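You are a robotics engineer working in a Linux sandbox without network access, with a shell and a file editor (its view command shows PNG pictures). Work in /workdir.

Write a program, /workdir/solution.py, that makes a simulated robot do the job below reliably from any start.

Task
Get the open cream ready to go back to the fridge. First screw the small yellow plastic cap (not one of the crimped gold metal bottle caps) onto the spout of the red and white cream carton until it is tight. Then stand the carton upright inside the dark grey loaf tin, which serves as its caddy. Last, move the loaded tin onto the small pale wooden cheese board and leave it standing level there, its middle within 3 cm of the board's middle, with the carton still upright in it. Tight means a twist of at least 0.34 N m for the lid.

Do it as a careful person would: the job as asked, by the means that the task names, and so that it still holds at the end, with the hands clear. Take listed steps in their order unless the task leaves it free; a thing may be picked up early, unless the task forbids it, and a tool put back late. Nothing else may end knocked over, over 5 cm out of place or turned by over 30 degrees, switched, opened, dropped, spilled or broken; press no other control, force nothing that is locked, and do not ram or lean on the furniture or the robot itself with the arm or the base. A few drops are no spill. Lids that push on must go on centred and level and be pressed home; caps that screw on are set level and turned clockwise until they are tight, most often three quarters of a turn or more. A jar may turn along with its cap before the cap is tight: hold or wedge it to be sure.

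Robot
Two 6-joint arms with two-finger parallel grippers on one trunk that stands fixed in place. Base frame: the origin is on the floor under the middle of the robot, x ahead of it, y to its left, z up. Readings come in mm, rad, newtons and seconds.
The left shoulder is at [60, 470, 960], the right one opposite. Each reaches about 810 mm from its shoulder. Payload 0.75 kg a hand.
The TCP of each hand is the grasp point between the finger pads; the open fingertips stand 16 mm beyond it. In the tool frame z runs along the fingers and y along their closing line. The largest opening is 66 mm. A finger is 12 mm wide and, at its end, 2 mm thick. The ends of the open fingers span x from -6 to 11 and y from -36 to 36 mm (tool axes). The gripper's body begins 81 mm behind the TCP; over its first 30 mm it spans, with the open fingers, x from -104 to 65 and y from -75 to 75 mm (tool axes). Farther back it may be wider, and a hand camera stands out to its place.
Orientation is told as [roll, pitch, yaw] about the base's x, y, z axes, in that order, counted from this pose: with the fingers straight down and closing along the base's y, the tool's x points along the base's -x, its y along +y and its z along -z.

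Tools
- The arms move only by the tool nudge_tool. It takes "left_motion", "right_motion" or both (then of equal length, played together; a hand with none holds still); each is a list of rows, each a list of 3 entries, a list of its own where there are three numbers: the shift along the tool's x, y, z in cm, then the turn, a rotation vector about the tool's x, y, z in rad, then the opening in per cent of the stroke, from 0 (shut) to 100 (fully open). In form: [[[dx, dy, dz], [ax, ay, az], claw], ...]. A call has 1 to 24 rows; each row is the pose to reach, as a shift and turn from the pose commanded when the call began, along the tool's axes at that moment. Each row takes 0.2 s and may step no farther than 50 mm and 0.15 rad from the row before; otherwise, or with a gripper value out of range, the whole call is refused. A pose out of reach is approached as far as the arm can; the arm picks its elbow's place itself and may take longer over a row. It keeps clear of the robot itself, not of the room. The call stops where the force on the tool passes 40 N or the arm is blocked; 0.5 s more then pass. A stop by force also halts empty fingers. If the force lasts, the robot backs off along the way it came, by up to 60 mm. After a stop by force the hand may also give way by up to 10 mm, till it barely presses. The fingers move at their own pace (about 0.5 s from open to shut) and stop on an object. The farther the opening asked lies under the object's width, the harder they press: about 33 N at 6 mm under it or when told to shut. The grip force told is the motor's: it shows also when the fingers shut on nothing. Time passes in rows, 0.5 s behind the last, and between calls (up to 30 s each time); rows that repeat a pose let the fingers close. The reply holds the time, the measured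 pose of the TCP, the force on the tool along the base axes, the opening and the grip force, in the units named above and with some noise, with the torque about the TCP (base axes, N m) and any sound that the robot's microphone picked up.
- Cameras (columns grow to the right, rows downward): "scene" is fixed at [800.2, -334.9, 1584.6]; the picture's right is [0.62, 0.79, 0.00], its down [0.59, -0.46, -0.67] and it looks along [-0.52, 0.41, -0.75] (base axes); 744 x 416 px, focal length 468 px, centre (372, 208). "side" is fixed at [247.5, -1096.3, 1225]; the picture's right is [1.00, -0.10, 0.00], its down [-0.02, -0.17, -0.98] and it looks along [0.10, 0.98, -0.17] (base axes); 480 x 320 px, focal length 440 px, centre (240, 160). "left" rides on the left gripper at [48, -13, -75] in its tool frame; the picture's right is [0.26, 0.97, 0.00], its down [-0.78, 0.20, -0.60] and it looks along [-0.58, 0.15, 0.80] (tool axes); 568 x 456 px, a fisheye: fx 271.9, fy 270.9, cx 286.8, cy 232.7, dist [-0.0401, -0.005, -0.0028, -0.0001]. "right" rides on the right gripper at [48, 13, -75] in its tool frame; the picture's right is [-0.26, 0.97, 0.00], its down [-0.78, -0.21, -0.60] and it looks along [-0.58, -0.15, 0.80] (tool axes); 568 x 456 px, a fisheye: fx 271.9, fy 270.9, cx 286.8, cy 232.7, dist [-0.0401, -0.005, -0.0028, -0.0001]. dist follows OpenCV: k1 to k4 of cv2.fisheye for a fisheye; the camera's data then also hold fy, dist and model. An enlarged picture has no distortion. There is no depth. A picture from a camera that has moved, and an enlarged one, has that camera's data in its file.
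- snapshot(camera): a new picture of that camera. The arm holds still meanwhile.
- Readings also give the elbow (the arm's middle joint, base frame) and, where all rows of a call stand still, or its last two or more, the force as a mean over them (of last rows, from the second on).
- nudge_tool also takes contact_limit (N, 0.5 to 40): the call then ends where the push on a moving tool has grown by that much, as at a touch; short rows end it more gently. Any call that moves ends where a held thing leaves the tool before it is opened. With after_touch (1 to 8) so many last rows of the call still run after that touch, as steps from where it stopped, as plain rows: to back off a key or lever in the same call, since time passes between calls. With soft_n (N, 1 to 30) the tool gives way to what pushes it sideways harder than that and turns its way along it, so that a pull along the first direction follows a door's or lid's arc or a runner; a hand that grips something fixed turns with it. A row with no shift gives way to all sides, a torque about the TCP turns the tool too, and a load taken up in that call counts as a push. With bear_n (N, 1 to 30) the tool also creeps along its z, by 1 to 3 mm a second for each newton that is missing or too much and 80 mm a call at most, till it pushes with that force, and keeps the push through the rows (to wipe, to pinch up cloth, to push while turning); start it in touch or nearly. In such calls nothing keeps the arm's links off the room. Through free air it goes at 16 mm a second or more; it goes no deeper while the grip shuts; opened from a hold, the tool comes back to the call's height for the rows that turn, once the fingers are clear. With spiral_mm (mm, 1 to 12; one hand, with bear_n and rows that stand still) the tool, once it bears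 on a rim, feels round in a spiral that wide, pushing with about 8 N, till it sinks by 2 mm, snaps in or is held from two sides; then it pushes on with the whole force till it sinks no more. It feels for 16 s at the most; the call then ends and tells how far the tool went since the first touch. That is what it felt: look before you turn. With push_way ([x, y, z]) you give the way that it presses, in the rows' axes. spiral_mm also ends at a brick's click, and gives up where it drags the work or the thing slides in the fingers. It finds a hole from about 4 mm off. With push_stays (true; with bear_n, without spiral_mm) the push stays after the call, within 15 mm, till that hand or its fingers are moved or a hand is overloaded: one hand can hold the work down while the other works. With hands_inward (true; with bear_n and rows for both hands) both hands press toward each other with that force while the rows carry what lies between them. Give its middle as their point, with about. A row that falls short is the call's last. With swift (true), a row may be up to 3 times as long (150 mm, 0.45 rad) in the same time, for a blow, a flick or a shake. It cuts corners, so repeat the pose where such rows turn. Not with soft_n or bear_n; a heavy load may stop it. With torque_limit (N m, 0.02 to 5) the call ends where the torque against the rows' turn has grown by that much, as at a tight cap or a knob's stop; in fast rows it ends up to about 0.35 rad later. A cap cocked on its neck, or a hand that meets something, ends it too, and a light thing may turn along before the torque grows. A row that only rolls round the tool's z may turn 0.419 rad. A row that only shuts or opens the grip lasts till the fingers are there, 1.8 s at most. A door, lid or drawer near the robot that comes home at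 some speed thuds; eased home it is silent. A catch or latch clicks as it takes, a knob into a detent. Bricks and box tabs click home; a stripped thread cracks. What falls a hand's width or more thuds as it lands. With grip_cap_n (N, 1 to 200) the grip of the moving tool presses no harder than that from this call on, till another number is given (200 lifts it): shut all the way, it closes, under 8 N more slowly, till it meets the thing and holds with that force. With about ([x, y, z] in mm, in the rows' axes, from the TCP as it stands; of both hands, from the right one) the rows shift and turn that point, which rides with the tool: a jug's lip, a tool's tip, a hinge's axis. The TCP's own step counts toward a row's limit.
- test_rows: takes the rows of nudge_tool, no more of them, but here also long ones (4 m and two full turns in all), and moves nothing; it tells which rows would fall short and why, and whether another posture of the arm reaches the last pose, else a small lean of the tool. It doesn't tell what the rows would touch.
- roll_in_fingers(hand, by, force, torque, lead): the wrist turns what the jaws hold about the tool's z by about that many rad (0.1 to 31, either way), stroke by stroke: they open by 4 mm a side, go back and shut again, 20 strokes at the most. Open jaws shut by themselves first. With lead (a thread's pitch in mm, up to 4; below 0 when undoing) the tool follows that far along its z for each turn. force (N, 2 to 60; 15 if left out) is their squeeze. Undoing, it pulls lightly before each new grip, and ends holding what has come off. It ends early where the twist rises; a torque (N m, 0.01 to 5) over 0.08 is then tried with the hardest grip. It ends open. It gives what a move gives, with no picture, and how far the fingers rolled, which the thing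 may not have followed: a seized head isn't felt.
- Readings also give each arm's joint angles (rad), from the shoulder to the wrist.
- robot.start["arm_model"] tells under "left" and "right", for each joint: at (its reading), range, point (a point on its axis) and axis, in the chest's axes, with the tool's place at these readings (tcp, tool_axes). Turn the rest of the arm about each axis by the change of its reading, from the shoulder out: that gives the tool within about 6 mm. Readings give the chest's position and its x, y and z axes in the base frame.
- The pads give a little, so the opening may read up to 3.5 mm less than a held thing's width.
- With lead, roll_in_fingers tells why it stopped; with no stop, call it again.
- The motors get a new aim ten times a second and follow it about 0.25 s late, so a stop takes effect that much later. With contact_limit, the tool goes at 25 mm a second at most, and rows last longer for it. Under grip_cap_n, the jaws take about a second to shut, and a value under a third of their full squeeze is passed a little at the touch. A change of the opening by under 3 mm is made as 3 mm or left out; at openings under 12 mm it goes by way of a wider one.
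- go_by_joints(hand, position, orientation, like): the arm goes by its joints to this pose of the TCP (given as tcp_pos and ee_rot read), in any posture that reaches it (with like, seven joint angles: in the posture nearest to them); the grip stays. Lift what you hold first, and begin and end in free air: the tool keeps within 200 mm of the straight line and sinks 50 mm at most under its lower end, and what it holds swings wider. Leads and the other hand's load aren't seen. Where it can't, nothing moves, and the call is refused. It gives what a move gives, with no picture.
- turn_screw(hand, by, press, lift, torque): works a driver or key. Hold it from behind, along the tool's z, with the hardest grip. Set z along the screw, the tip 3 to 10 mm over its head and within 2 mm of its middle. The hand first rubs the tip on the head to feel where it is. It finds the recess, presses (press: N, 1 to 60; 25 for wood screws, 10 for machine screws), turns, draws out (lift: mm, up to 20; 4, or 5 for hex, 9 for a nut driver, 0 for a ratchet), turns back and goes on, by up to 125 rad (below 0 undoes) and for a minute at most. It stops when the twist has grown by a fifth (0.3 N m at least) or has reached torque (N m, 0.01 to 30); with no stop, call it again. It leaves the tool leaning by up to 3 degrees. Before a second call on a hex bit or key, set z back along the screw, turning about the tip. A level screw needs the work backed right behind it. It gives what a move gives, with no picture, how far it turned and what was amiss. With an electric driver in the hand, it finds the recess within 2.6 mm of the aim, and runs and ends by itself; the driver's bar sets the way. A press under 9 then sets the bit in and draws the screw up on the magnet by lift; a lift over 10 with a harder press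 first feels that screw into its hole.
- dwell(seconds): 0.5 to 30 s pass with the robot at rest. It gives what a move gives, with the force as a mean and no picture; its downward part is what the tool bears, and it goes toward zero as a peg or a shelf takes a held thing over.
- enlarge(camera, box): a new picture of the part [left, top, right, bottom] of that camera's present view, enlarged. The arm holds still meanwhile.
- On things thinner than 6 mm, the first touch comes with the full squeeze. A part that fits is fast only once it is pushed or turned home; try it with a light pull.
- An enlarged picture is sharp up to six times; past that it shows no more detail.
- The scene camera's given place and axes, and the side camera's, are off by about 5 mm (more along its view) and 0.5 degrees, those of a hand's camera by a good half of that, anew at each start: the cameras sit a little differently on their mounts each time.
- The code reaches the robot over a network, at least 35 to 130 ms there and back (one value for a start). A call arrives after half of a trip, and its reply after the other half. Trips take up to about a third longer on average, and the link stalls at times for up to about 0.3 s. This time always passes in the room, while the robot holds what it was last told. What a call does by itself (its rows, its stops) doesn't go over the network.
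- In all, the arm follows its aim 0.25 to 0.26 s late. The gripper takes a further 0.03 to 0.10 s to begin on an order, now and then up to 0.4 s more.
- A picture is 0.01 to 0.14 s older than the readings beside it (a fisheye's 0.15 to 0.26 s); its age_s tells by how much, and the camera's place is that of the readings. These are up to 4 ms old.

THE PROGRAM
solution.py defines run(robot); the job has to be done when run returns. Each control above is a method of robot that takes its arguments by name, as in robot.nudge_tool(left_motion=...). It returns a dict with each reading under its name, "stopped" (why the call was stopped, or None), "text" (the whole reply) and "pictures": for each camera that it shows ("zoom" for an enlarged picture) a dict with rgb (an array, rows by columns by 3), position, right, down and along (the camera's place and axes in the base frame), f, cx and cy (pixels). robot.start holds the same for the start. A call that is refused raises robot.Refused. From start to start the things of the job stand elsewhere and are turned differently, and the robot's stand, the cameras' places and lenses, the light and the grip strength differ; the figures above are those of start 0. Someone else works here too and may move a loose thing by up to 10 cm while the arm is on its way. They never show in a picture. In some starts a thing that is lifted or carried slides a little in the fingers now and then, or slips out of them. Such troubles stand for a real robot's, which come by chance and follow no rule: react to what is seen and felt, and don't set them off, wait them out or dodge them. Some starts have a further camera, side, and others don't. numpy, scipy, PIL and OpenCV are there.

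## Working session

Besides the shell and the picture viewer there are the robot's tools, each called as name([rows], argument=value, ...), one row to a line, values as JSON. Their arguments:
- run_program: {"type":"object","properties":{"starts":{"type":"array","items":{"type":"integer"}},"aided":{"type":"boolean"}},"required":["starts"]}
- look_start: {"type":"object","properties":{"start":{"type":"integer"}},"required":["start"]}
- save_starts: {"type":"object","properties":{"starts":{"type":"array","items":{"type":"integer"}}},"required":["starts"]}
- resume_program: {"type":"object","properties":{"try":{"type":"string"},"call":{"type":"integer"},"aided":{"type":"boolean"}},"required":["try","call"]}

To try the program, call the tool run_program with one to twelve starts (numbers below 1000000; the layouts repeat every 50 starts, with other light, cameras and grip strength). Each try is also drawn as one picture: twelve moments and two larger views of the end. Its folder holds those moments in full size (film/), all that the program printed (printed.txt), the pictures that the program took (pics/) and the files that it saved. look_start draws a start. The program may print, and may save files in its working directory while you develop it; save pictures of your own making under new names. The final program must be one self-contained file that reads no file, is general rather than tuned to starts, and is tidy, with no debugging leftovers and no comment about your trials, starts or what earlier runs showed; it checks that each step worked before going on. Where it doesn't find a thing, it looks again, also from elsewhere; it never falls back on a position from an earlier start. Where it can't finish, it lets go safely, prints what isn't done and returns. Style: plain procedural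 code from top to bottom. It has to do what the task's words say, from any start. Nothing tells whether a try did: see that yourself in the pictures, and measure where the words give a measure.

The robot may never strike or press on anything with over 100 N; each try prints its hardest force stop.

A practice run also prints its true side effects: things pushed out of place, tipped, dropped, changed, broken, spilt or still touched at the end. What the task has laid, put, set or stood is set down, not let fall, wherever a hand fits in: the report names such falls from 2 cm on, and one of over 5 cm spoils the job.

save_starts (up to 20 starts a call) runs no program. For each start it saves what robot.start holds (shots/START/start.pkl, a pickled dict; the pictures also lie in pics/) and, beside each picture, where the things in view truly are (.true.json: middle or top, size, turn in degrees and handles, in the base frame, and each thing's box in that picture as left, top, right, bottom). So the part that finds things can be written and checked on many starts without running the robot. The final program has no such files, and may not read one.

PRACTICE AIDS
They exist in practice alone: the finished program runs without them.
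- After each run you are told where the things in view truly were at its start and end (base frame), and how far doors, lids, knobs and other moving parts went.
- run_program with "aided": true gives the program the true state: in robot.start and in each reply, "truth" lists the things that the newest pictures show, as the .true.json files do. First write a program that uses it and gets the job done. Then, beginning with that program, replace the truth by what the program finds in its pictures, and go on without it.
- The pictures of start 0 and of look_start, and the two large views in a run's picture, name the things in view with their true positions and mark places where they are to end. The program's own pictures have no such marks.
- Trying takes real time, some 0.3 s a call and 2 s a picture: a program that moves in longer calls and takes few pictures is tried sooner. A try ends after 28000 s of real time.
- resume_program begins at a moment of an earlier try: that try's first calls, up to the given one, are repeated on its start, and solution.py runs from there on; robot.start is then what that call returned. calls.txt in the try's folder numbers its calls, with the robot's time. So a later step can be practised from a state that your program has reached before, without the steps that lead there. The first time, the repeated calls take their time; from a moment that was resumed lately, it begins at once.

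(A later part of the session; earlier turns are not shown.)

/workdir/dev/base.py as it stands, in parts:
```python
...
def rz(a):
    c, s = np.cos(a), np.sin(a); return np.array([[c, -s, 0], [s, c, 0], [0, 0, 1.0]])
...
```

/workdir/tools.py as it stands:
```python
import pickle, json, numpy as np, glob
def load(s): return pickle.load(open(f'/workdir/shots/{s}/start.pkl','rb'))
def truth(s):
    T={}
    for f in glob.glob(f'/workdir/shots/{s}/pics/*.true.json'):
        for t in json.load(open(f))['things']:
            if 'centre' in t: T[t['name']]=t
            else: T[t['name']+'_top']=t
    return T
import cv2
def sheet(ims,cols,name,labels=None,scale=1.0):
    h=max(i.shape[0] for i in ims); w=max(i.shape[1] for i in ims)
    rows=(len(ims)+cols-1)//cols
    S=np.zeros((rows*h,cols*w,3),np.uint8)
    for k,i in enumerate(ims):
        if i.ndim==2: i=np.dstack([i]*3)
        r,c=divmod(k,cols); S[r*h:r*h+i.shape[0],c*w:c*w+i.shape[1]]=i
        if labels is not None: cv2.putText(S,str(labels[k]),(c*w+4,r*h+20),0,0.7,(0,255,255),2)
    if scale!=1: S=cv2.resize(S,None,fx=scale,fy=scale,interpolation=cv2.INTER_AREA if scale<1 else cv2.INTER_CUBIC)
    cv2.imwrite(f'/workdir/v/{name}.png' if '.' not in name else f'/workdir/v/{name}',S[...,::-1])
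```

run_program(starts=[0,2,5,7], aided=true)

```text
start 0: the program ran to its end; ended at 163 s after 85 calls; force stops 0; side effects: none; picture: runs/004_start0/film.png
truly, at the start (base frame, mm): light cream carton middle [491.0, 131.0, 926.0], turned 67.0 degrees; loaf tin top [359.0, -64.0, 864.0], turned 90.0 degrees; loaf tin middle [359.0, -64.0, 895.0], turned 90.0 degrees; cheese board middle [525.0, -41.0, 872.0], turned 90.0 degrees; lid middle [420.0, 219.0, 865.0], turned 90.0 degrees; butter dish middle [650.0, 79.0, 872.0], turned 90.0 degrees
truly, at the end (base frame, mm): light cream carton middle [493.0, 131.0, 926.0], turned 70.0 degrees; loaf tin top [359.0, -64.0, 864.0], turned 90.0 degrees; loaf tin middle [359.0, -64.0, 895.0], turned 90.0 degrees; cheese board middle [525.0, -41.0, 872.0], turned 90.0 degrees; lid middle [420.0, 219.0, 865.0], turned 90.0 degrees; butter dish middle [650.0, 79.0, 872.0], turned 90.0 degrees; endive leaf middle [670.0, -59.0, 865.0], turned 148.0 degrees; endive leaf middle [700.0, -126.0, 865.0], turned 170.0 degrees; endive leaf middle [665.0, -181.0, 865.0], turned -166.0 degrees; kitchen scale middle [670.0, 670.0, 869.0], turned 180.0 degrees; cream jug middle [780.0, 176.0, 910.0], turned 90.0 degrees; kitchen scale tare button middle [615.0, 756.0, 879.0], slid to -0.0 (shut 0.0, open 2.0)
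truly, parts that move: kitchen scale tare button slides from 0 (shut) to 2 (open) mm: -0 at the start, -0 to -0 on the way, -0 at the end
 [ 1  1 -1 -1  1 -1] qe [-6.5 -2.2  6.6 13.2 -1.3 -1.8] F [-4.7, 0.0, -4.1] 
r 1.2s [ 450. -330. 1100.] err [ 0.3 -0.8 -0.9] dq [  6   2  -7 -13   1   2] way [ 1  1 -1 -1  1  1] qe [-6.9 -1.4  5.  10.2 -4.6 -3.9] F [9.8, 4.6, 7.1] 
r 3.0s [ 420. -180. 1080.] err [ 0.3 -1.6  0.8] dq [ 340  185 -211  -10   27  -12] way [ 1  1 -1 -1  1 -1] qe [-7.  -0.7 -1.7  9.2  4.6 -6.8] F [-3.7, -3.0, -1.9] 
r 1.2s [ 420. -180. 1080.] err [ 0.5 -1.3  0. ] dq [ 7  1  2 -9 -5  7] way [ 1  0  1 -1 -1  1] qe [-5.9  0.1 -0.1  7.1  2.2 -6.2] F [-9.4, -7.4, -10.2] 
r 4.6s [ 420. -180. 1045.] err [-0.5  0.3 -2.2] dq [   6  -24  155   -7 -134 1577] way [ 1 -1  1 -1 -1  1] qe [-1.8  0.2  7.1  7.  -5.2  1.1] F [-4.2, -4.6, -6.1] 
r 1.2s [ 420. -180. 1045.] err [-1.   0.1 -1.5] dq [ 2  0 -7 -7  5 -1] way [ 1  0 -1 -1  1 -1] qe [-1.5 -0.9  6.4  7.  -2.4 -2.6] F [-0.6, 1.0, -1.8] 
r 8.2s [ 420. -180. 1045.] err [0.3 0.4 0.4] dq [    1     1    -6    -7     2 -3139] way [ 1 -1 -1 -1 -1 -1] qe [-1.9 -1.9  1.6  5.1 -4.6 -3.6] F [12.4, 11.2, 8.6] 
r 1.2s [ 420. -180. 1045.] err [-0.5 -0.6 -0.3] dq [ 2  2 -2 -5  5  4] way [ 1  1 -1 -1  1  1] qe [-2.5 -3.1  5.9  5.  -2.6 -4.1] F [9.6, 8.5, 6.6] 
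r 4.4s [ 420.  -20. 1050.] err [-0.2  0.4  2.1] dq [ 225   55  -14  -21 -564 1627] way [ 1  1 -1 -1 -1  1] qe [-0.5  0.8 -8.2  3.9  6.9 -0.8] F [2.4, 4.3, 2.8] 
r 1.2s [ 420.  -20. 1050.] err [ 0.  -0.7 -1.5] dq [ 0 -1  8 -4 -7  1] way [ 0 -1  1 -1 -1  1] qe [-1.2 -1.4  6.7  1.5 -3.7  4.1] F [7.3, 8.2, 4.2] 
r 2.7s [ 420.   80. 1050.] err [-0.7  0.2  1. ] dq [  90   78   65   23 -581  -46] way [ 1  1 -1  1 -1 -1] qe [ 0.3 -1.3 -1.2  5.2  2.5 -5.6] F [-1.3, -1.9, -0.7] 
r 1.4s [ 420.   80. 1050.] err [-1.  -0.4 -0.2] dq [ 0  1  1 -5 -2  6] way [ 0  1  1 -1 -1  1] qe [ 0.5 -0.7 -2.   2.5  9.6 -3.1] F [2.0, 4.4, 1.0] 
r 2.4s [ 420.   80. 1050.] err [ 2.9 -2.2 -3.9] dq [  -1  -51  303  -65 -608   66] way [-1  1  1  1 -1 -1] qe [ -6.8   3.4   3.4 -47.3  -0.2  49.5] F [0.2, -2.0, -1.1] 
r 1.2s [ 420.   80. 1050.] err [-0.4  0.5 -1.9] dq [  7  -3  -3  47   0 -49] way [ 1 -1 -1  1  0 -1] qe [ -1.1   2.7   0.2 -73.3  -0.6  76.3] F [3.2, 6.5, -0.7] 
r 4.6s [ 420.   60. 1070.] err [ 0.4  0.2 -7. ] dq [ -22  -50 -159  194  470 1889] way [-1 -1 -1  1  1  1] qe [   16.8     3.4    23.1  2985.   -721.6 -3136. ] F [1.6, 3.0, -8.3] 
r 1.7s [ 420.   60. 1070.] err [ 0.8 -1.2  8.5] dq [  -17    -3   -23 -2985   722  3136] way [-1 -1 -1  1  1  1] qe [   16.5   -13.4     8.8  2974.6  -733.5 -3123.1] F [0.4, -0.9, -1.0]

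start 2: the program ran to its end; ended at 125 s after 78 calls; force stops 3, the hardest at 40 N; side effects: none; picture: runs/004_start2/film.png
truly, at the start (base frame, mm): light cream carton middle [411.0, 125.0, 926.0], turned 130.0 degrees; loaf tin top [373.0, -174.0, 864.0], turned 90.0 degrees; loaf tin middle [373.0, -174.0, 895.0], turned 90.0 degrees; cheese board middle [525.0, -53.0, 872.0], turned 90.0 degrees; lid middle [420.0, 207.0, 865.0], turned 90.0 degrees; butter dish middle [650.0, 67.0, 872.0], turned 90.0 degrees
truly, at the end (base frame, mm): light cream carton middle [411.0, 125.0, 926.0], turned 130.0 degrees; loaf tin top [373.0, -174.0, 864.0], turned 90.0 degrees; loaf tin middle [373.0, -174.0, 895.0], turned 90.0 degrees; cheese board middle [525.0, -53.0, 872.0], turned 90.0 degrees; lid middle [420.0, 207.0, 865.0], turned 90.0 degrees; butter dish middle [650.0, 67.0, 872.0], turned 90.0 degrees; endive leaf middle [670.0, -71.0, 865.0], turned 148.0 degrees; endive leaf middle [700.0, -138.0, 865.0], turned 170.0 degrees; endive leaf middle [665.0, -193.0, 865.0], turned -166.0 degrees; cream jug middle [780.0, 164.0, 910.0], turned 90.0 degrees; kitchen scale middle [670.0, 670.0, 869.0], turned 180.0 degrees; kitchen scale tare button middle [615.0, 756.0, 879.0], slid to -0.0 (shut 0.0, open 2.0)
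truly, parts that move: salad spinner crank turns from 0 (shut) to 360 (open) degrees: 0 at the start, 0 to 0 on the way, 0 at the end; spinner lid turns from 0 (shut) to 100 (open) degrees: -0 at the start, -0 to -0 on the way, -0 at the end; butter churn crank turns from 0 (shut) to 360 (open) degrees: -0 at the start, -0 to -0 on the way, -0 at the end; wind-up lantern crank turns from 0 (shut) to 360 (open) degrees: 0 at the start, 0 to 0 on the way, 0 at the end; spinner basket turns from 0 (shut) to 360 (open) degrees: 0 at the start, 0 to 0 on the way, 0 at the end; kitchen scale tare button slides from 0 (shut) to 2 (open) mm: -0 at the start, -0 to -0 on the way, -0 at the end
 way [ 1  1 -1 -1  1 -1] qe [-0.4  3.3 -3.6  7.1  5.4 -5. ] F [2.1, 1.4, 1.4] 
r 1.2s [ 450. -330. 1100.] err [ 0.3  1.4 -1. ] dq [ 0 -3  4 -7 -5  5] way [ 0 -1  1 -1 -1  1] qe [-1.4  2.2  0.3  9.2 -2.4 -3.6] F [1.0, 0.6, -1.8] 
r 2.8s [ 420. -180. 1080.] err [-1.4  0.1  1. ] dq [ 335  181 -206   -9   25  -12] way [ 1  1 -1 -1  1 -1] qe [-0.1 -0.8 -2.1  5.1  6.  -3.8] F [-13.6, -10.6, -11.3] 
r 1.2s [ 420. -180. 1080.] err [-0.4  0.9 -1.8] dq [ 0  1  2 -5 -6  4] way [ 0  1  1 -1 -1  1] qe [-0.1  1.3  4.1  5.1 -3.3 -3.9] F [-0.7, -0.7, -3.3] 
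r 4.4s [ 420. -180. 1045.] err [-0.1  1.1 -0.5] dq [   0  -25  151   -5 -128 1575] way [ 0 -1  1 -1 -1  1] qe [ 0.7  2.4 -2.   3.  -0.3  0.3] F [9.6, 7.4, 5.2] 
r 1.1s [ 420. -180. 1045.] err [-0.3  1.  -1.5] dq [-1 -2  2 -3  0  0] way [ 0 -1  1 -1  0  0] qe [ 0.8  2.8  0.7  3.  -1.4  0.4] F [8.0, 6.4, 2.3] 
r 7.8s [ 420. -180. 1045.] err [-0.2 -0.7 -0.7] dq [   -1    -3    -1    -3     1 -3142] way [-1 -1  1 -1 -1 -1] qe [-3.  -0.1  2.5  4.9  0.7 -5.7] F [-7.1, -6.9, -8.6] 
r 1.2s [ 420. -180. 1045.] err [0.  1.4 2.2] dq [ 3  0 -3 -5 -1  6] way [ 1  0 -1 -1  0  1] qe [ 0.1  0.4 -8.   5.1  2.7 -1.4] F [13.6, 9.6, 8.8] 
r 4.2s [ 420.  -20. 1050.] err [-3.   2.2  1. ] dq [ 223   51    0  -21 -569 1624] way [ 1  1 -1 -1 -1  1] qe [ 6.7 -1.4 -0.6 -0.8  0.7  1.5] F [4.6, 4.7, 2.2] 
r 1.1s [ 420.  -20. 1050.] err [-2.3  0.4  0.2] dq [-7  1  1  1 -1 -2] way [-1  1  0  1  0 -1] qe [ 2.3 -0.5 -1.7  4.1  7.7 -4.5] F [-7.8, -10.5, -7.5] 
r 2.4s [ 420.   80. 1050.] err [-2.8  2.4  1.5] dq [  87   77   73   20 -592  -37] way [ 1  1 -1  1 -1 -1] qe [ 4.2  0.5 -4.8  9.   2.2 -9.6] F [8.6, 12.6, 6.5] 
r 1.4s [ 420.   80. 1050.] err [-1.6  1.4  0.4] dq [-4 -1  5 -9 -2 10] way [-1  0  1 -1 -1  1] qe [ 3.4  0.2 -0.6 -1.3 -1.7  3. ] F [0.6, 1.0, -0.9] 
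r 2.3s [ 420.   80. 1050.] err [-2.2  0.5 -6.3] dq [  -4  -52  302  -61 -597   59] way [-1  1  1  1 -1 -1] qe [  2.9   4.1   4.7 -17.6   7.1  16.3] F [1.2, 1.7, -1.4] 
r 1.1s [ 420.   80. 1050.] err [-0.6 -0.2 -3.7] dq [ -3  -4  -5  18  -7 -16] way [-1 -1 -1  1 -1 -1] qe [  0.9   2.4   4.4  10.5   0.2 -12.1] F [1.4, 2.7, -2.6] 
r 4.5s [ 420.   60. 1070.] err [-0.5  1.4 -7.1] dq [ -24  -50 -163  110  469 1978] way [-1 -1 -1  1  1  1] qe [   21.4     7.5    11.7  2967.4  -738.5 -3148.5] F [-7.4, 2.6, -10.7] 
r 1.7s [ 420.   60. 1070.] err [-1.8 -0.2  8.4] dq [  -21    -8   -12 -2967   739  3149] way [-1 -1 -1  1  1  1] qe [   22.4   -14.3     7.7  2961.8  -740.8 -3147.8] F [-6.0, 7.0, -1.3]

start 5: the program ran to its end; ended at 130 s after 75 calls; force stops 0; side effects: none; picture: runs/004_start5/film.png
truly, at the start (base frame, mm): light cream carton middle [354.0, 127.0, 926.0], turned 84.0 degrees; loaf tin top [403.0, -257.0, 864.0], turned 90.0 degrees; loaf tin middle [403.0, -257.0, 895.0], turned 90.0 degrees; cheese board middle [554.0, -90.0, 872.0], turned 90.0 degrees; lid middle [449.0, 170.0, 865.0], turned 90.0 degrees
truly, at the end (base frame, mm): light cream carton middle [354.0, 127.0, 926.0], turned 84.0 degrees; loaf tin top [403.0, -257.0, 864.0], turned 90.0 degrees; loaf tin middle [403.0, -257.0, 895.0], turned 90.0 degrees; cheese board middle [554.0, -90.0, 872.0], turned 90.0 degrees; lid middle [449.0, 170.0, 865.0], turned 90.0 degrees; butter dish middle [679.0, 30.0, 872.0], turned 90.0 degrees; endive leaf middle [699.0, -108.0, 865.0], turned 148.0 degrees; kitchen scale middle [670.0, 670.0, 869.0], turned 180.0 degrees; kitchen scale tare button middle [615.0, 756.0, 879.0], slid to -0.0 (shut 0.0, open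 2.0); cream jug middle [809.0, 127.0, 910.0], turned 90.0 degrees; endive leaf middle [729.0, -175.0, 865.0], turned 170.0 degrees
truly, parts that move: salad spinner crank turns from 0 (shut) to 360 (open) degrees: 0 at the start, 0 to 0 on the way, 0 at the end; kitchen scale tare button slides from 0 (shut) to 2 (open) mm: -0 at the start, -0 to -0 on the way, -0 at the end
  -77] way [ 1  1 -1 -1  1 -1] qe [-4.8 -0.3  5.2  9.1 -0.8 -3. ] F [-8.2, -2.3, -7.8] 
r 1.1s [ 450. -330. 1100.] err [-0.3 -0.5  0.3] dq [ 5  0 -5 -9  1  3] way [ 1  0 -1 -1  1  1] qe [-5.7  0.1 -1.1 10.2  3.1 -3.6] F [-3.3, -1.1, -3.1] 
r 2.9s [ 420. -180. 1080.] err [ 0.5 -0.2  0.5] dq [ 339  183 -205  -10   20  -12] way [ 1  1 -1 -1  1 -1] qe [-2.3  2.7 -6.   3.1  4.3 -1.5] F [5.8, 3.5, 3.5] 
r 1.1s [ 420. -180. 1080.] err [ 0.2  0.7 -1.3] dq [ 2 -3  6 -3 -4  1] way [ 1 -1  1 -1 -1  1] qe [-0.4  1.5  2.1  3.1 -3.5  0.4] F [3.9, 4.1, 0.8] 
r 4.4s [ 420. -180. 1045.] err [ 0.6  0.5 -0.4] dq [   0  -25  153   -3 -128 1570] way [ 0 -1  1 -1 -1  1] qe [-3.   1.5 -1.   7.1 -2.3 -4.1] F [-1.6, -0.6, -2.0] 
r 1.2s [ 420. -180. 1045.] err [-0.3  0.  -1.2] dq [ 3 -2  1 -7  2  4] way [ 1 -1  1 -1  1  1] qe [-2.6  1.2  2.2  7.  -0.2 -3.7] F [-4.5, -2.9, -5.8] 
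r 7.7s [ 420. -180. 1045.] err [-0.1  0.7 -1.1] dq [    3    -1    -2    -7     0 -3138] way [ 1 -1  1 -1 -1 -1] qe [ 0.   2.8 -0.6  3.  -0.1 -1.8] F [1.1, 1.3, -0.2] 
r 1.2s [ 420. -180. 1045.] err [ 0.4  0.2 -0.9] dq [ 0 -3  1 -3  0  2] way [ 0 -1  0 -1  0  1] qe [-1.9  3.2 -1.9  4.   0.8  2.4] F [2.6, 1.7, -0.1] 
r 4.2s [ 420.  -20. 1050.] err [ 0.   1.4 -0.3] dq [ 225   49   -7  -20 -568 1620] way [ 1  1 -1 -1 -1  1] qe [ 1.5  4.2 -5.5 -0.1  0.9 -3.2] F [1.2, 1.9, -0.9] 
r 1.2s [ 420.  -20. 1050.] err [ 1.7 -0.3 -1.4] dq [-2 -4  6  0 -1  3] way [-1 -1  1  0 -1  1] qe [-3.7  4.3 -2.7  3.4 -0.1  0.1] F [1.9, 2.2, 0.4] 
r 2.4s [ 420.   80. 1050.] err [-0.6 -0.4 -1.7] dq [  93   72   74   21 -584  -42] way [ 1  1 -1  1 -1 -1] qe [ 0.4 -0.   3.   0.3  1.9  1. ] F [1.9, 3.7, 1.0] 
r 1.2s [ 420.   80. 1050.] err [-0.1  0.3  1.3] dq [ 0  0 -3  0 -2 -1] way [ 0  0 -1  0 -1 -1] qe [ 0.6 -0.5 -2.3 -1.2  0.8  3.6] F [-1.3, -0.7, -1.0] 
r 2.2s [ 420.   80. 1050.] err [ 1.5 -0.6 -2.4] dq [  -1  -51  304  -61 -600   59] way [-1  1  1  1 -1 -1] qe [ -1.6   3.6  -0.7  27.1   2.2 -21.9] F [-0.6, -3.8, -2.1] 
r 1.1s [ 420.   80. 1050.] err [-0.9  1.  -2.2] dq [  2  -4   1 -27  -2  22] way [ 1 -1  0 -1 -1  1] qe [ 1.9  3.4 -1.2 -6.2  2.8  6.8] F [3.1, 6.8, 0.6] 
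r 4.5s [ 420.   60. 1070.] err [ 0.7  1.5 -7. ] dq [ -25  -51 -157  127  466 1959] way [-1 -1 -1  1  1  1] qe [   17.7     8.3    14.2  2984.2  -727.7 -3141.5] F [0.7, -0.2, -8.6] 
r 1.8s [ 420.   60. 1070.] err [-0.1  0.1  9.7] dq [  -18    -8   -14 -2984   728  3142] way [-1 -1 -1  1  1  1] qe [   17.    -12.      2.3  2992.2  -738.4 -3139.2] F [1.8, 0.8, -2.8]

start 7: the program ran to its end; ended at 202 s after 97 calls; force stops 0; side effects: cream carton tipped; spilled 93 ml or g; something was spilt; picture: runs/004_start7/film.png
truly, at the start (base frame, mm): light cream carton middle [335.0, 162.0, 926.0], turned -165.0 degrees; loaf tin top [364.0, -156.0, 864.0], turned 90.0 degrees; loaf tin middle [364.0, -156.0, 895.0], turned 90.0 degrees; cheese board middle [525.0, -108.0, 872.0], turned 90.0 degrees; lid middle [420.0, 152.0, 865.0], turned 90.0 degrees; butter dish middle [650.0, 12.0, 872.0], turned 90.0 degrees
truly, at the end (base frame, mm): light cream carton middle [77.0, 803.0, 28.0], turned -28.0 degrees; loaf tin top [364.0, -156.0, 864.0], turned 90.0 degrees; loaf tin middle [364.0, -156.0, 895.0], turned 90.0 degrees; cheese board middle [525.0, -108.0, 872.0], turned 90.0 degrees; endive leaf middle [670.0, -126.0, 865.0], turned 148.0 degrees; endive leaf middle [665.0, -248.0, 865.0], turned -166.0 degrees; endive leaf middle [700.0, -193.0, 865.0], turned 170.0 degrees; butter dish middle [650.0, 12.0, 872.0], turned 90.0 degrees; lid middle [420.0, 152.0, 865.0], turned 90.0 degrees; kitchen scale middle [670.0, 620.0, 869.0], turned 180.0 degrees; walnut middle [650.0, -452.0, 875.0], turned 140.0 degrees; lid middle [810.0, -308.0, 944.0], turned -90.0 degrees; walnut middle [635.0, -495.0, 875.0], turned 90.0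 degrees; nut jar middle [810.0, -308.0, 904.0], turned -90.0 degrees; walnut middle [692.0, -470.0, 875.0], turned -170.0 degrees
2.8s [ 420. -180. 1080.] err [-0.9 -0.2  1.2] dq [ 341  184 -211  -10   27   -8] way [ 1  1 -1 -1  1 -1] qe [-1.3 -4.3  2.7  5.2 -0.3 -4. ] F [-5.8, -5.1, -5.3] 
r 1.2s [ 420. -180. 1080.] err [-0.5  0.5  1.1] dq [ 1  4 -3 -5  0  4] way [ 1  1 -1 -1  0  1] qe [-1.5 -0.9 -2.3  7.2  1.4 -2.8] F [4.2, 3.0, 1.9] 
r 4.4s [ 420. -180. 1045.] err [-0.5  0.6 -0.7] dq [   2  -23  157   -7 -133 1574] way [ 1 -1  1 -1 -1  1] qe [-0.5  0.6  1.4  5.  -0.9 -3.7] F [-8.1, -5.8, -7.2] 
r 1.1s [ 420. -180. 1045.] err [0.4 0.  2.8] dq [ 0 -1 -1 -5  1  4] way [ 0  0 -1 -1  1  1] qe [ -2.7   0.8 -10.6   5.1   7.9  -1.9] F [4.4, 2.3, 3.4] 
r 4.4s [ 420. -180. 1045.] err [ 0.7 -0.5  0. ] dq [    3    -1    11    -5    -8 -3140] way [ 1  1  1 -1 -1  1] qe [  -3.4   -6.2    9.6    3.8  -12.1 4648.8] F [13.5, 11.3, 2.7] 
r 6.9s [ 420. -180. 1045.] err [-1.2 -2.3 -0.9] dq [    3     6   -10    -4    12 -4649] way [ 1  1 -1 -1  1  1] qe [  -3.9  -18.6   31.7    3.9  -23.8 4651.2] F [-2.1, -1.8, -8.8] 
r 6.4s [ 420.  -20. 1050.] err [ -84.3 -170.3    4.5] dq [  227    70   -40   -20  -543 -3029] way [ 1  1 -1 -1  1  1] qe [-225.6 -102.6  103.4  262.7  824.8 3025.3] F [15.5, 13.0, 6.2] 
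r 11.8s [ 420.  -20. 1050.] err [ -85.3 -172.1    4.4] dq [  226   103  -103  -263  -825 -3025] way [ 1  1 -1 -1  1  1] qe [-229.9 -113.7  120.2  266.7  815.  3019.7] F [-4.5, -2.4, -7.7] 
r 11.6s [ 420.   80. 1050.] err [ -99.6 -362.6  -33.2] dq [  319   190   -48  -243 -1399 -3061] way [ 1  1 -1 -1  1  1] qe [-375.1 -148.1  229.5    8.5 1601.4 2793.8] F [-0.2, -0.9, -7.9] 
r 11.8s [ 420.   80. 1050.] err [-100.1 -363.4  -34. ] dq [  375   148  -229    -8 -1601 -2794] way [ 1  1 -1 -1  1  1] qe [-376.5 -150.5  236.     8.9 1597.3 2794.4] F [0.2, -0.2, -7.3] 
r 9.8s [ 420.   80. 1050.] err [ -41.3 -243.2   15.6] dq [  376    99    65  3070 -2014 -5874] way [ 1  1 -1  1 -1 -1] qe [   41.3   223.9  -685.9 -3881.2  2103.9  4840.6] F [8.4, 14.4, 5.7] 
r 4.0s [ 420.   80. 1050.] err [  59.6 -216.1  -42. ] dq [  -41  -224   686   740 -2286 -1699] way [-1  1 -1  1 -1 -1] qe [  -27.8   -75.     66.2 -1035.6  1134.9  1595.7] F [-0.6, -1.1, -8.0] 
r 5.7s [ 420.   60. 1070.] err [  13.2 -227.2  -37.1] dq [   5   27 -225 1156 -666  370] way [ 1  1  1  1 -1  1] qe [ -78.4 -124.4   76.1 -600.7  937.8 1036.7] F [-8.2, -8.8, -1.6] 
r 0.8s [ 420.   60. 1070.] err [   9.9 -232.4  -32. ] dq [   78   124   -76   601  -938 -1037] way [-1  1 -1  1 -1 -1] qe [ -78.4 -122.2   52.8 -597.5  992.7 1042. ] F [-9.6, -11.3, -5.2]
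```

```bash
cd /workdir; ls runs; cat runs/004*/printed.txt | sed 's/dq.*way/way/; s/  */ /g' | head -46
```

```text
002_start0
003_start0
004_start0
004_start2
004_start5
004_start7
r 4.0s [ 300. -450. 1120.] err [-2.5 -2.5 1.8] way [-1 -1 -1 1 1 -1] qe [-22.6 -13.9 5.2 15.7 -1.3 -21.5] F [-0.8, -1.9, 2.6] 
l 3.9s [ 300. 500. 1120.] err [ 0.9 0.7 -1.8] way [ 1 1 -1 -1 -1 1] qe [ 18.2 1.7 4.9 -19.6 -6.9 10.6] F [5.5, 0.3, 1.4] 
l 4.3s [ 420. 330. 1100.] err [ 0.9 0.1 -0.4] way [-1 1 -1 1 1 1] qe [ 4.7 1.1 -0.1 -7.1 -3.2 3.5] F [11.1, -2.4, 7.9] 
l 1.2s [ 420. 330. 1100.] err [ 0.4 0.2 -0.1] way [-1 -1 0 1 1 -1] qe [ 4.5 -0.5 1. -7.1 -2.6 3.3] F [5.8, -1.7, 2.6] 
l 3.2s [ 380. 150. 1100.] err [0.4 0.8 2.3] way [-1 1 -1 1 1 1] qe [ 2.8 1.8 -10.8 -2.1 9. 3.8] F [6.8, -6.7, 6.6] 
l 1.2s [ 380. 150. 1100.] err [ 0.1 -0.7 -2.9] way [-1 -1 1 1 -1 -1] qe [-0.1 0.8 8.8 -2.1 -7.6 3. ] F [14.3, -14.3, 10.5] 
l 2.1s [ 380. 150. 1045.] err [ 0.1 -0.3 -1.7] way [ 0 -1 1 1 -1 -1] qe [ 0.6 4.6 -1.3 -2. 1.7 -3. ] F [2.8, -3.7, -0.3] 
l 1.3s [ 380. 150. 1045.] err [ 0. -0.3 -1.6] way [ 0 -1 1 1 -1 1] qe [ 0.8 4.4 -1.2 -3. 1.9 4.2] F [5.8, -7.4, 3.1] 
l 4.6s [ 380. 150. 1045.] err [-0.2 -0.8 -2.1] way [-1 -1 1 1 -1 -1] qe [-0.7 3.5 1.7 -2. -2.2 2.6] F [9.0, -8.1, 3.7] 
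l 1.3s [ 380. 150. 1045.] err [-0.2 -0.9 -0.7] way [ 0 -1 -1 1 1 -1] qe [-0.4 1.8 -0.3 -3. -1.4 -2.2] F [-1.4, 0.2, -2.8] 
l 4.6s [ 380. 150. 1045.] err [ 1.4 1.1 -2.5] way [ 0 -1 -1 1 1 -1] qe [ 5.7 0.5 7.6 -4. -7.8 -4629.8] F [9.9, -11.0, 1.9] 
l 7.2s [ 380. 150. 1045.] err [3.2 3.4 1.7] way [-1 -1 -1 1 1 -1] qe [ 14.6 -4.9 1.7 -9.6 -3. -4623.3] F [14.2, -12.5, 6.8] 
l 4.7s [ 380. 150. 1045.] err [ 0.7 1.9 -1.8] way [-1 1 -1 1 1 1] qe [ 5.3 -7. 16.5 -2.8 -13.7 1645.8] F [-3.3, 2.2, -7.7] 
l 7.2s [ 380. 150. 1045.] err [ 0.4 2.8 -0.7] way [-1 1 -1 1 1 -1] qe [ 6.3 -10. 17.4 -2.8 -11.5 1650.7] F [-4.0, 2.3, -8.3] 
l 6.4s [ 480. 60. 1050.] err [-196.3 -0.6 5.6] way [ 1 1 -1 -1 -1 1] qe [-120.6 -215.7 326.2 -425.6 283.7 1512.6] F [-1.1, -0.5, -1.0] 
l 4.4s [ 480. 60. 1050.] err [-192. 166. 18.3] way [ 1 1 -1 1 1 -1] qe [ 15.5 -348.5 478.4 -111.4 733.1 2929.4] F [-3.7, 1.9, -6.9] 
l 2.0s [ 480. -40. 1050.] err [-184.9 262.9 27.3] way [ 1 1 -1 -1 -1 1] qe [ 109.8 -476.5 574.6 -77.4 1006.3 4640.3] F [-8.9, 10.0, -6.0] 
l 2.3s [ 480. -40. 1050.] err [-173.2 250.6 15.5] way [ 1 1 -1 -1 -1 1] qe [ 106.2 -398.3 508.5 -74.1 1020.5 4641. ] F [14.2, -14.9, 6.2] 
l 2.5s [ 330. 330. 1050.] err [ -43.8 -137.8 37.3] way [ 1 -1 1 -1 -1 1] qe [-340.8 503.8 -682.3 -148.8 654.7 3530.3] F [14.7, -15.6, 7.7] 
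l 9.4s [ 330. 330. 1050.] err [ -44.2 -138. 37.3] way [ 1 -1 1 -1 -1 1] qe [-342.1 505.5 -684. -148.8 657.7 3530.6] F [15.7, -16.3, 7.5] 
l 10.1s [450. 380. 940.] err [-322.2 -114.8 112.4] way [ 1 1 -1 -1 -1 1] qe [-823.6 -413.7 185.9 -227.1 649.2 3071. ] F [7.7, -9.9, 3.7] 
l 9.4s [450. 380. 940.] err [-325.1 -112.3 111.2] way [ 1 1 -1 -1 -1 1] qe [-833.4 -432.8 204. -222.1 635.8 3070. ] F [-2.4, 1.9, -7.7] 
l 4.6s [ 126.9 267.7 1051.2] err [ 319.4 -157.5 -46.6] way [ 1 1 -1 1 1 1] qe [ 429.4 976.3 -1272.3 -128.6 -26.4 -2055. ] F [-24.0, 16.4, -9.6] 
l 4.4s [ 446.3 112.2 1004.6] err [-107.6 329. 74.7] way [ 1 -1 1 1 -1 1] qe [ 393.1 -936. 1075.8 525.5 -119.7 -1834.7] F [12.5, -4.1, 7.2] 
l 3.1s [ 338.7 441.2 1081.3] err [ -86.2 -211.3 41. ] way [ 0 0 -1 0 1 1] qe [ -586.8 316.6 -452. -327.3 458.5 -2230.1] F [-9.8, 11.8, -10.1] 
l 1.0s [ 250.5 229.9 1122.3] err [ 1.2 -1. 0.2] way [-1 -1 1 -1 -1 -1] qe [ 4.1 5.5 -7.4 -6.7 2. -0.2] F [-9.9, 9.5, -6.4] 
l 1.4s [ 251.7 226.9 1122.5] err [ 3.3 -2.2 -4.1] way [-1 1 -1 -1 1 -1] qe [ 2.9 20.5 -9.2 -0.5 3.8 3.6] F [0.3, -1.2, -0.2] 
l 1.2s [ 255. 224.7 1116.4] err [ 1.3 -0.5 0.8] way [ 0 -1 1 0 -1 1] qe [ 2. 2.4 -7.1 -0.2 0.5 -0.8] F [-5.9, 5.6, -3.4] 
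l 6.3s [ 400. 450. 1100.] err [ 2.8 1.3 -4.6] way [ 1 1 -1 -1 -1 1] qe [ 3.7 18.2 -5.4 1. 3.3 -5.2] F [1.0, -0.6, -1.6] 
r 3.1s [ 450. -330. 1100.] err [-0.9 -0.4 -1. ] way [ 1 1 -1 -1 1 -1] qe [-6.5 -2.2 6.6 13.2 -1.3 -1.8] F [-4.7, 0.0, -4.1] 
r 1.2s [ 450. -330. 1100.] err [ 0.3 -0.8 -0.9] way [ 1 1 -1 -1 1 1] qe [-6.9 -1.4 5. 10.2 -4.6 -3.9] F [9.8, 4.6, 7.1] 
r 3.0s [ 420. -180. 1080.] err [ 0.3 -1.6 0.8] way [ 1 1 -1 -1 1 -1] qe [-7. -0.7 -1.7 9.2 4.6 -6.8] F [-3.7, -3.0, -1.9] 
r 1.2s [ 420. -180. 1080.] err [ 0.5 -1.3 0. ] way [ 1 0 1 -1 -1 1] qe [-5.9 0.1 -0.1 7.1 2.2 -6.2] F [-9.4, -7.4, -10.2] 
r 4.6s [ 420. -180. 1045.] err [-0.5 0.3 -2.2] way [ 1 -1 1 -1 -1 1] qe [-1.8 0.2 7.1 7. -5.2 1.1] F [-4.2, -4.6, -6.1] 
r 1.2s [ 420. -180. 1045.] err [-1. 0.1 -1.5] way [ 1 0 -1 -1 1 -1] qe [-1.5 -0.9 6.4 7. -2.4 -2.6] F [-0.6, 1.0, -1.8] 
r 8.2s [ 420. -180. 1045.] err [0.3 0.4 0.4] way [ 1 -1 -1 -1 -1 -1] qe [-1.9 -1.9 1.6 5.1 -4.6 -3.6] F [12.4, 11.2, 8.6] 
r 1.2s [ 420. -180. 1045.] err [-0.5 -0.6 -0.3] way [ 1 1 -1 -1 1 1] qe [-2.5 -3.1 5.9 5. -2.6 -4.1] F [9.6, 8.5, 6.6] 
r 4.4s [ 420. -20. 1050.] err [-0.2 0.4 2.1] way [ 1 1 -1 -1 -1 1] qe [-0.5 0.8 -8.2 3.9 6.9 -0.8] F [2.4, 4.3, 2.8] 
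r 1.2s [ 420. -20. 1050.] err [ 0. -0.7 -1.5] way [ 0 -1 1 -1 -1 1] qe [-1.2 -1.4 6.7 1.5 -3.7 4.1] F [7.3, 8.2, 4.2] 
r 2.7s [ 420. 80. 1050.] err [-0.7 0.2 1. ] way [ 1 1 -1 1 -1 -1] qe [ 0.3 -1.3 -1.2 5.2 2.5 -5.6] F [-1.3, -1.9, -0.7] 
r 1.4s [ 420. 80. 1050.] err [-1. -0.4 -0.2] way [ 0 1 1 -1 -1 1] qe [ 0.5 -0.7 -2. 2.5 9.6 -3.1] F [2.0, 4.4, 1.0] 
r 2.4s [ 420. 80. 1050.] err [ 2.9 -2.2 -3.9] way [-1 1 1 1 -1 -1] qe [ -6.8 3.4 3.4 -47.3 -0.2 49.5] F [0.2, -2.0, -1.1] 
r 1.2s [ 420. 80. 1050.] err [-0.4 0.5 -1.9] way [ 1 -1 -1 1 0 -1] qe [ -1.1 2.7 0.2 -73.3 -0.6 76.3] F [3.2, 6.5, -0.7] 
r 4.6s [ 420. 60. 1070.] err [ 0.4 0.2 -7. ] way [-1 -1 -1 1 1 1] qe [ 16.8 3.4 23.1 2985. -721.6 -3136. ] F [1.6, 3.0, -8.3] 
r 1.7s [ 420. 60. 1070.] err [ 0.8 -1.2 8.5] way [-1 -1 -1 1 1 1] qe [ 16.5 -13.4 8.8 2974.6 -733.5 -3123.1] F [0.4, -0.9, -1.0] 
r 3.8s [ 300. -450. 1120.] err [-2.3 -1.4 1.8] way [-1 -1 -1 1 1 -1] qe [-19.8 -11.8 3.6 17.9 0.1 -18.2] F [-3.1, -1.3, -2.0] 
```

```bash
cd /workdir; cat > dev/vis0.py <<'E'
import sys; sys.path.insert(0,'/workdir'); sys.path.insert(0,'/workdir/dev')
from tools import *
from base import *
from scipy.optimize import least_squares
def campose(pic):
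    R=np.column_stack([pic['right'],pic['down'],pic['along']]); u,_,v=np.linalg.svd(R)
    return np.array(pic['position'],float),u@v
def proj(pic,X,cam=None):
    p,R=cam or campose(pic)
    d=(np.asarray(X,float)-p)@R
    if pic.get('model')=='fisheye':
        r=np.hypot(d[...,0],d[...,1])+1e-9; t=np.arctan2(r,d[...,2]); k=pic['dist']; t2=np.minimum(t*t,2.2)
        s=t*(1+t2*(k[0]+t2*(k[1]+t2*(k[2]+t2*k[3]))))/r
    else: s=1/np.maximum(d[...,2],1e-3)
    return np.stack([pic['cx']+pic['f']*s*d[...,0],pic['cy']+pic.get('fy',pic['f'])*s*d[...,1]],-1)
def ortho(pic,cam=None,z=860,x=(280,900),y=(-600,700),res=2.0,img=None):
    X,Y=np.meshgrid(np.arange(x[0],x[1],res),np.arange(y[0],y[1],res),indexing='ij')
    u=proj(pic,np.stack([X,Y,np.full_like(X,z)],-1),cam).astype(np.float32)
    return cv2.remap(pic['rgb'] if img is None else img,u[...,0],u[...,1],cv2.INTER_LINEAR)
def getlog(n): return pickle.load(open(f'/workdir/runs/{n}/log.pkl','rb'))
E
python3 -c "
import sys; sys.path.insert(0,'dev')
from vis0 import *
L=getlog('004_start5')
P=[(t,c,p) for t,r in L[1:] for c,p in r.get('pictures',{}).items()]
print([(t,c) for t,c,p in P])
H=[p for t,c,p in P if c in('left','right')]
sheet([H[i]['rgb'] for i in (0,1,2,3,10,11,12,14,15,16,17)],4,'a.jpg',None,0.75)
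def hp(i):
    g=np.log(i[...,2].astype(np.float32)+10); d=cv2.GaussianBlur(g,(0,0),1)-cv2.GaussianBlur(g,(0,0),4); d/=np.sqrt(cv2.GaussianBlur(d*d,(0,0),6))+0.004; return np.clip(128+60*d,0,255).astype(np.uint8)
O=[ortho(p) for p in [P[0][2],H[0],H[11]]]
sheet(O+[hp(o) for o in O],3,'b.jpg',None,0.9)
"
```

```text
[('snap', 'scene'), ('light cream carton/scene', 'zoom'), ('light cream carton/side', 'zoom'), ('loaf tin/scene', 'zoom'), ('loaf tin/side', 'zoom'), ('cheese board/scene', 'zoom'), ('cheese board/side', 'zoom'), ('lid/scene', 'zoom'), ('lid/side', 'zoom'), ('snap', 'left'), ('snap', 'left'), ('snap', 'left'), ('snap', 'left'), ('snap', 'left'), ('snap', 'left'), ('snap', 'left'), ('snap', 'left'), ('snap', 'left'), ('snap', 'left'), ('snap', 'right'), ('snap', 'right'), ('snap', 'right'), ('snap', 'right'), ('snap', 'right'), ('snap', 'right'), ('snap', 'right'), ('snap', 'right')]
```

View /workdir/v/a.jpg

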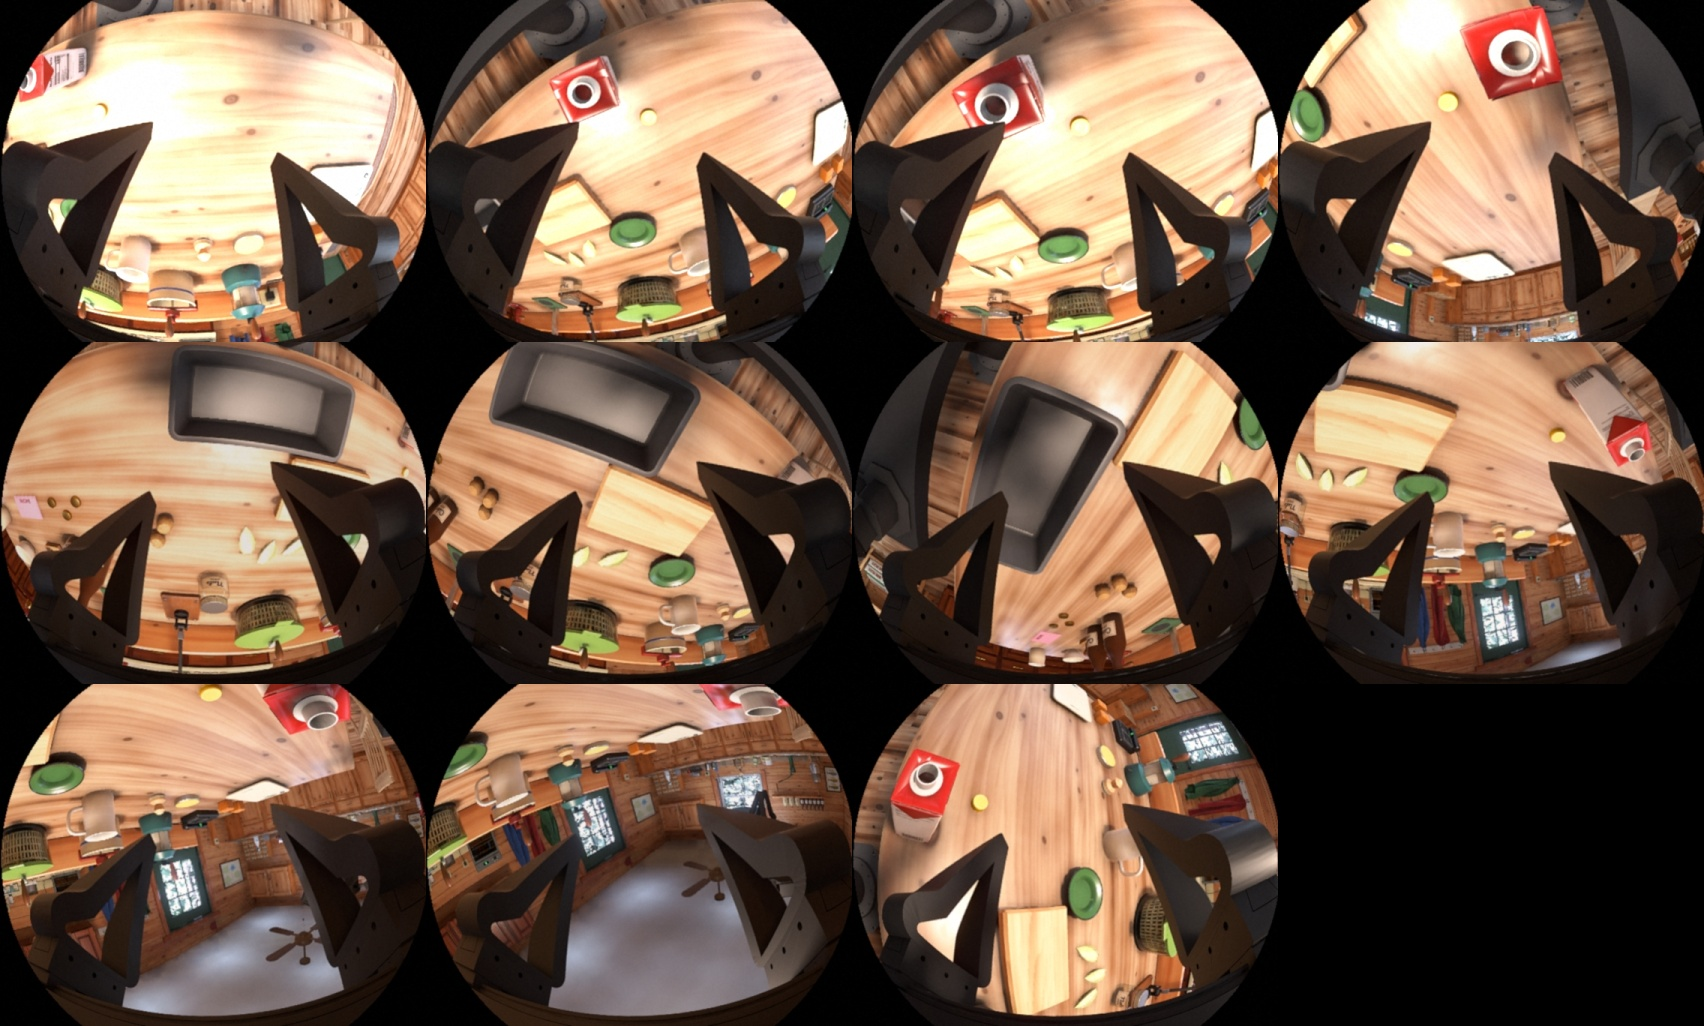

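View /workdir/v/b.jpg

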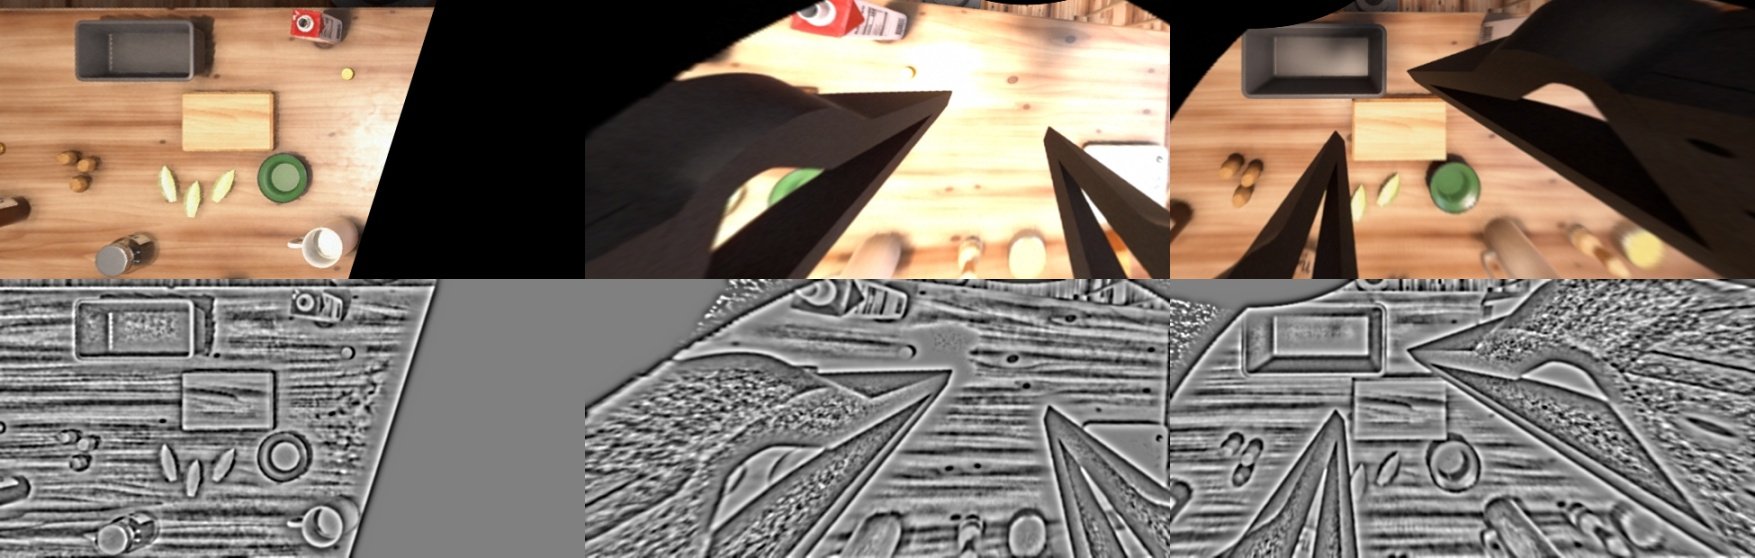

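```bash
cd /workdir; cat > dev/a3.py <<'E'
from vis0 import *
def get(s,tag):
    for t,r in getlog(f'004_start{s}'):
        if t==tag: return r['pictures']['zoom']
def circ(r,z): a=np.linspace(0,2*np.pi,40); return np.c_[r*np.cos(a),r*np.sin(a),z+0*a]
def rect(a,b,z,r=0):
    P=[]
    for k,(sx,sy) in enumerate(((1,1),(-1,1),(-1,-1),(1,-1))):
        for t in np.linspace(0,np.pi/2,6)+k*np.pi/2: P.append([sx*(a-r)+r*np.cos(t),sy*(b-r)+r*np.sin(t),z])
    return np.array(P+P[:1])
M={'light cream carton':[rect(28,28,0),rect(28,28,121),circ(17,122.5),circ(11.5,133)],'loaf tin':[rect(125,65,70,14),rect(118,58,70,8),rect(103,43,4,4)],'cheese board':[rect(100,65,0),rect(100,65,20),rect(95,60,25)],'lid':[circ(13.5,0),circ(13.5,11)]}
ims=[]
for s,n,c,h in ((2,'light cream carton','scene',75),(2,'light cream carton','side',75),(7,'light cream carton','scene',75),(7,'lid','scene',25),(2,'lid','side',25),(5,'loaf tin','scene',130),(5,'loaf tin','side',90),(5,'cheese board','scene',115)):
    p=get(s,n+'/'+c); T=truth(s)[n]; o=np.array([*T['centre'][:2],860]); R=rz(np.radians(T['yaw']))
    u=proj(p,T['centre']); k=h*p['f']/((T['centre']-p['position'])@p['along']); sc=235/k
    A=np.array([[sc,0,235-sc*u[0]],[0,sc,235-sc*u[1]]]); im=cv2.warpAffine(p['rgb'],A,(470,470),flags=cv2.INTER_CUBIC)
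    for m in M[n]: cv2.polylines(im,[np.round(((proj(p,m@R.T+o)-u)*sc+235)*16).astype(np.int32)],False,(0,255,0),1,cv2.LINE_AA,4)
    ims.append(im)
sheet(ims,4,'a.jpg')
E
python3 dev/a3.py
```

```text
(no output)
```

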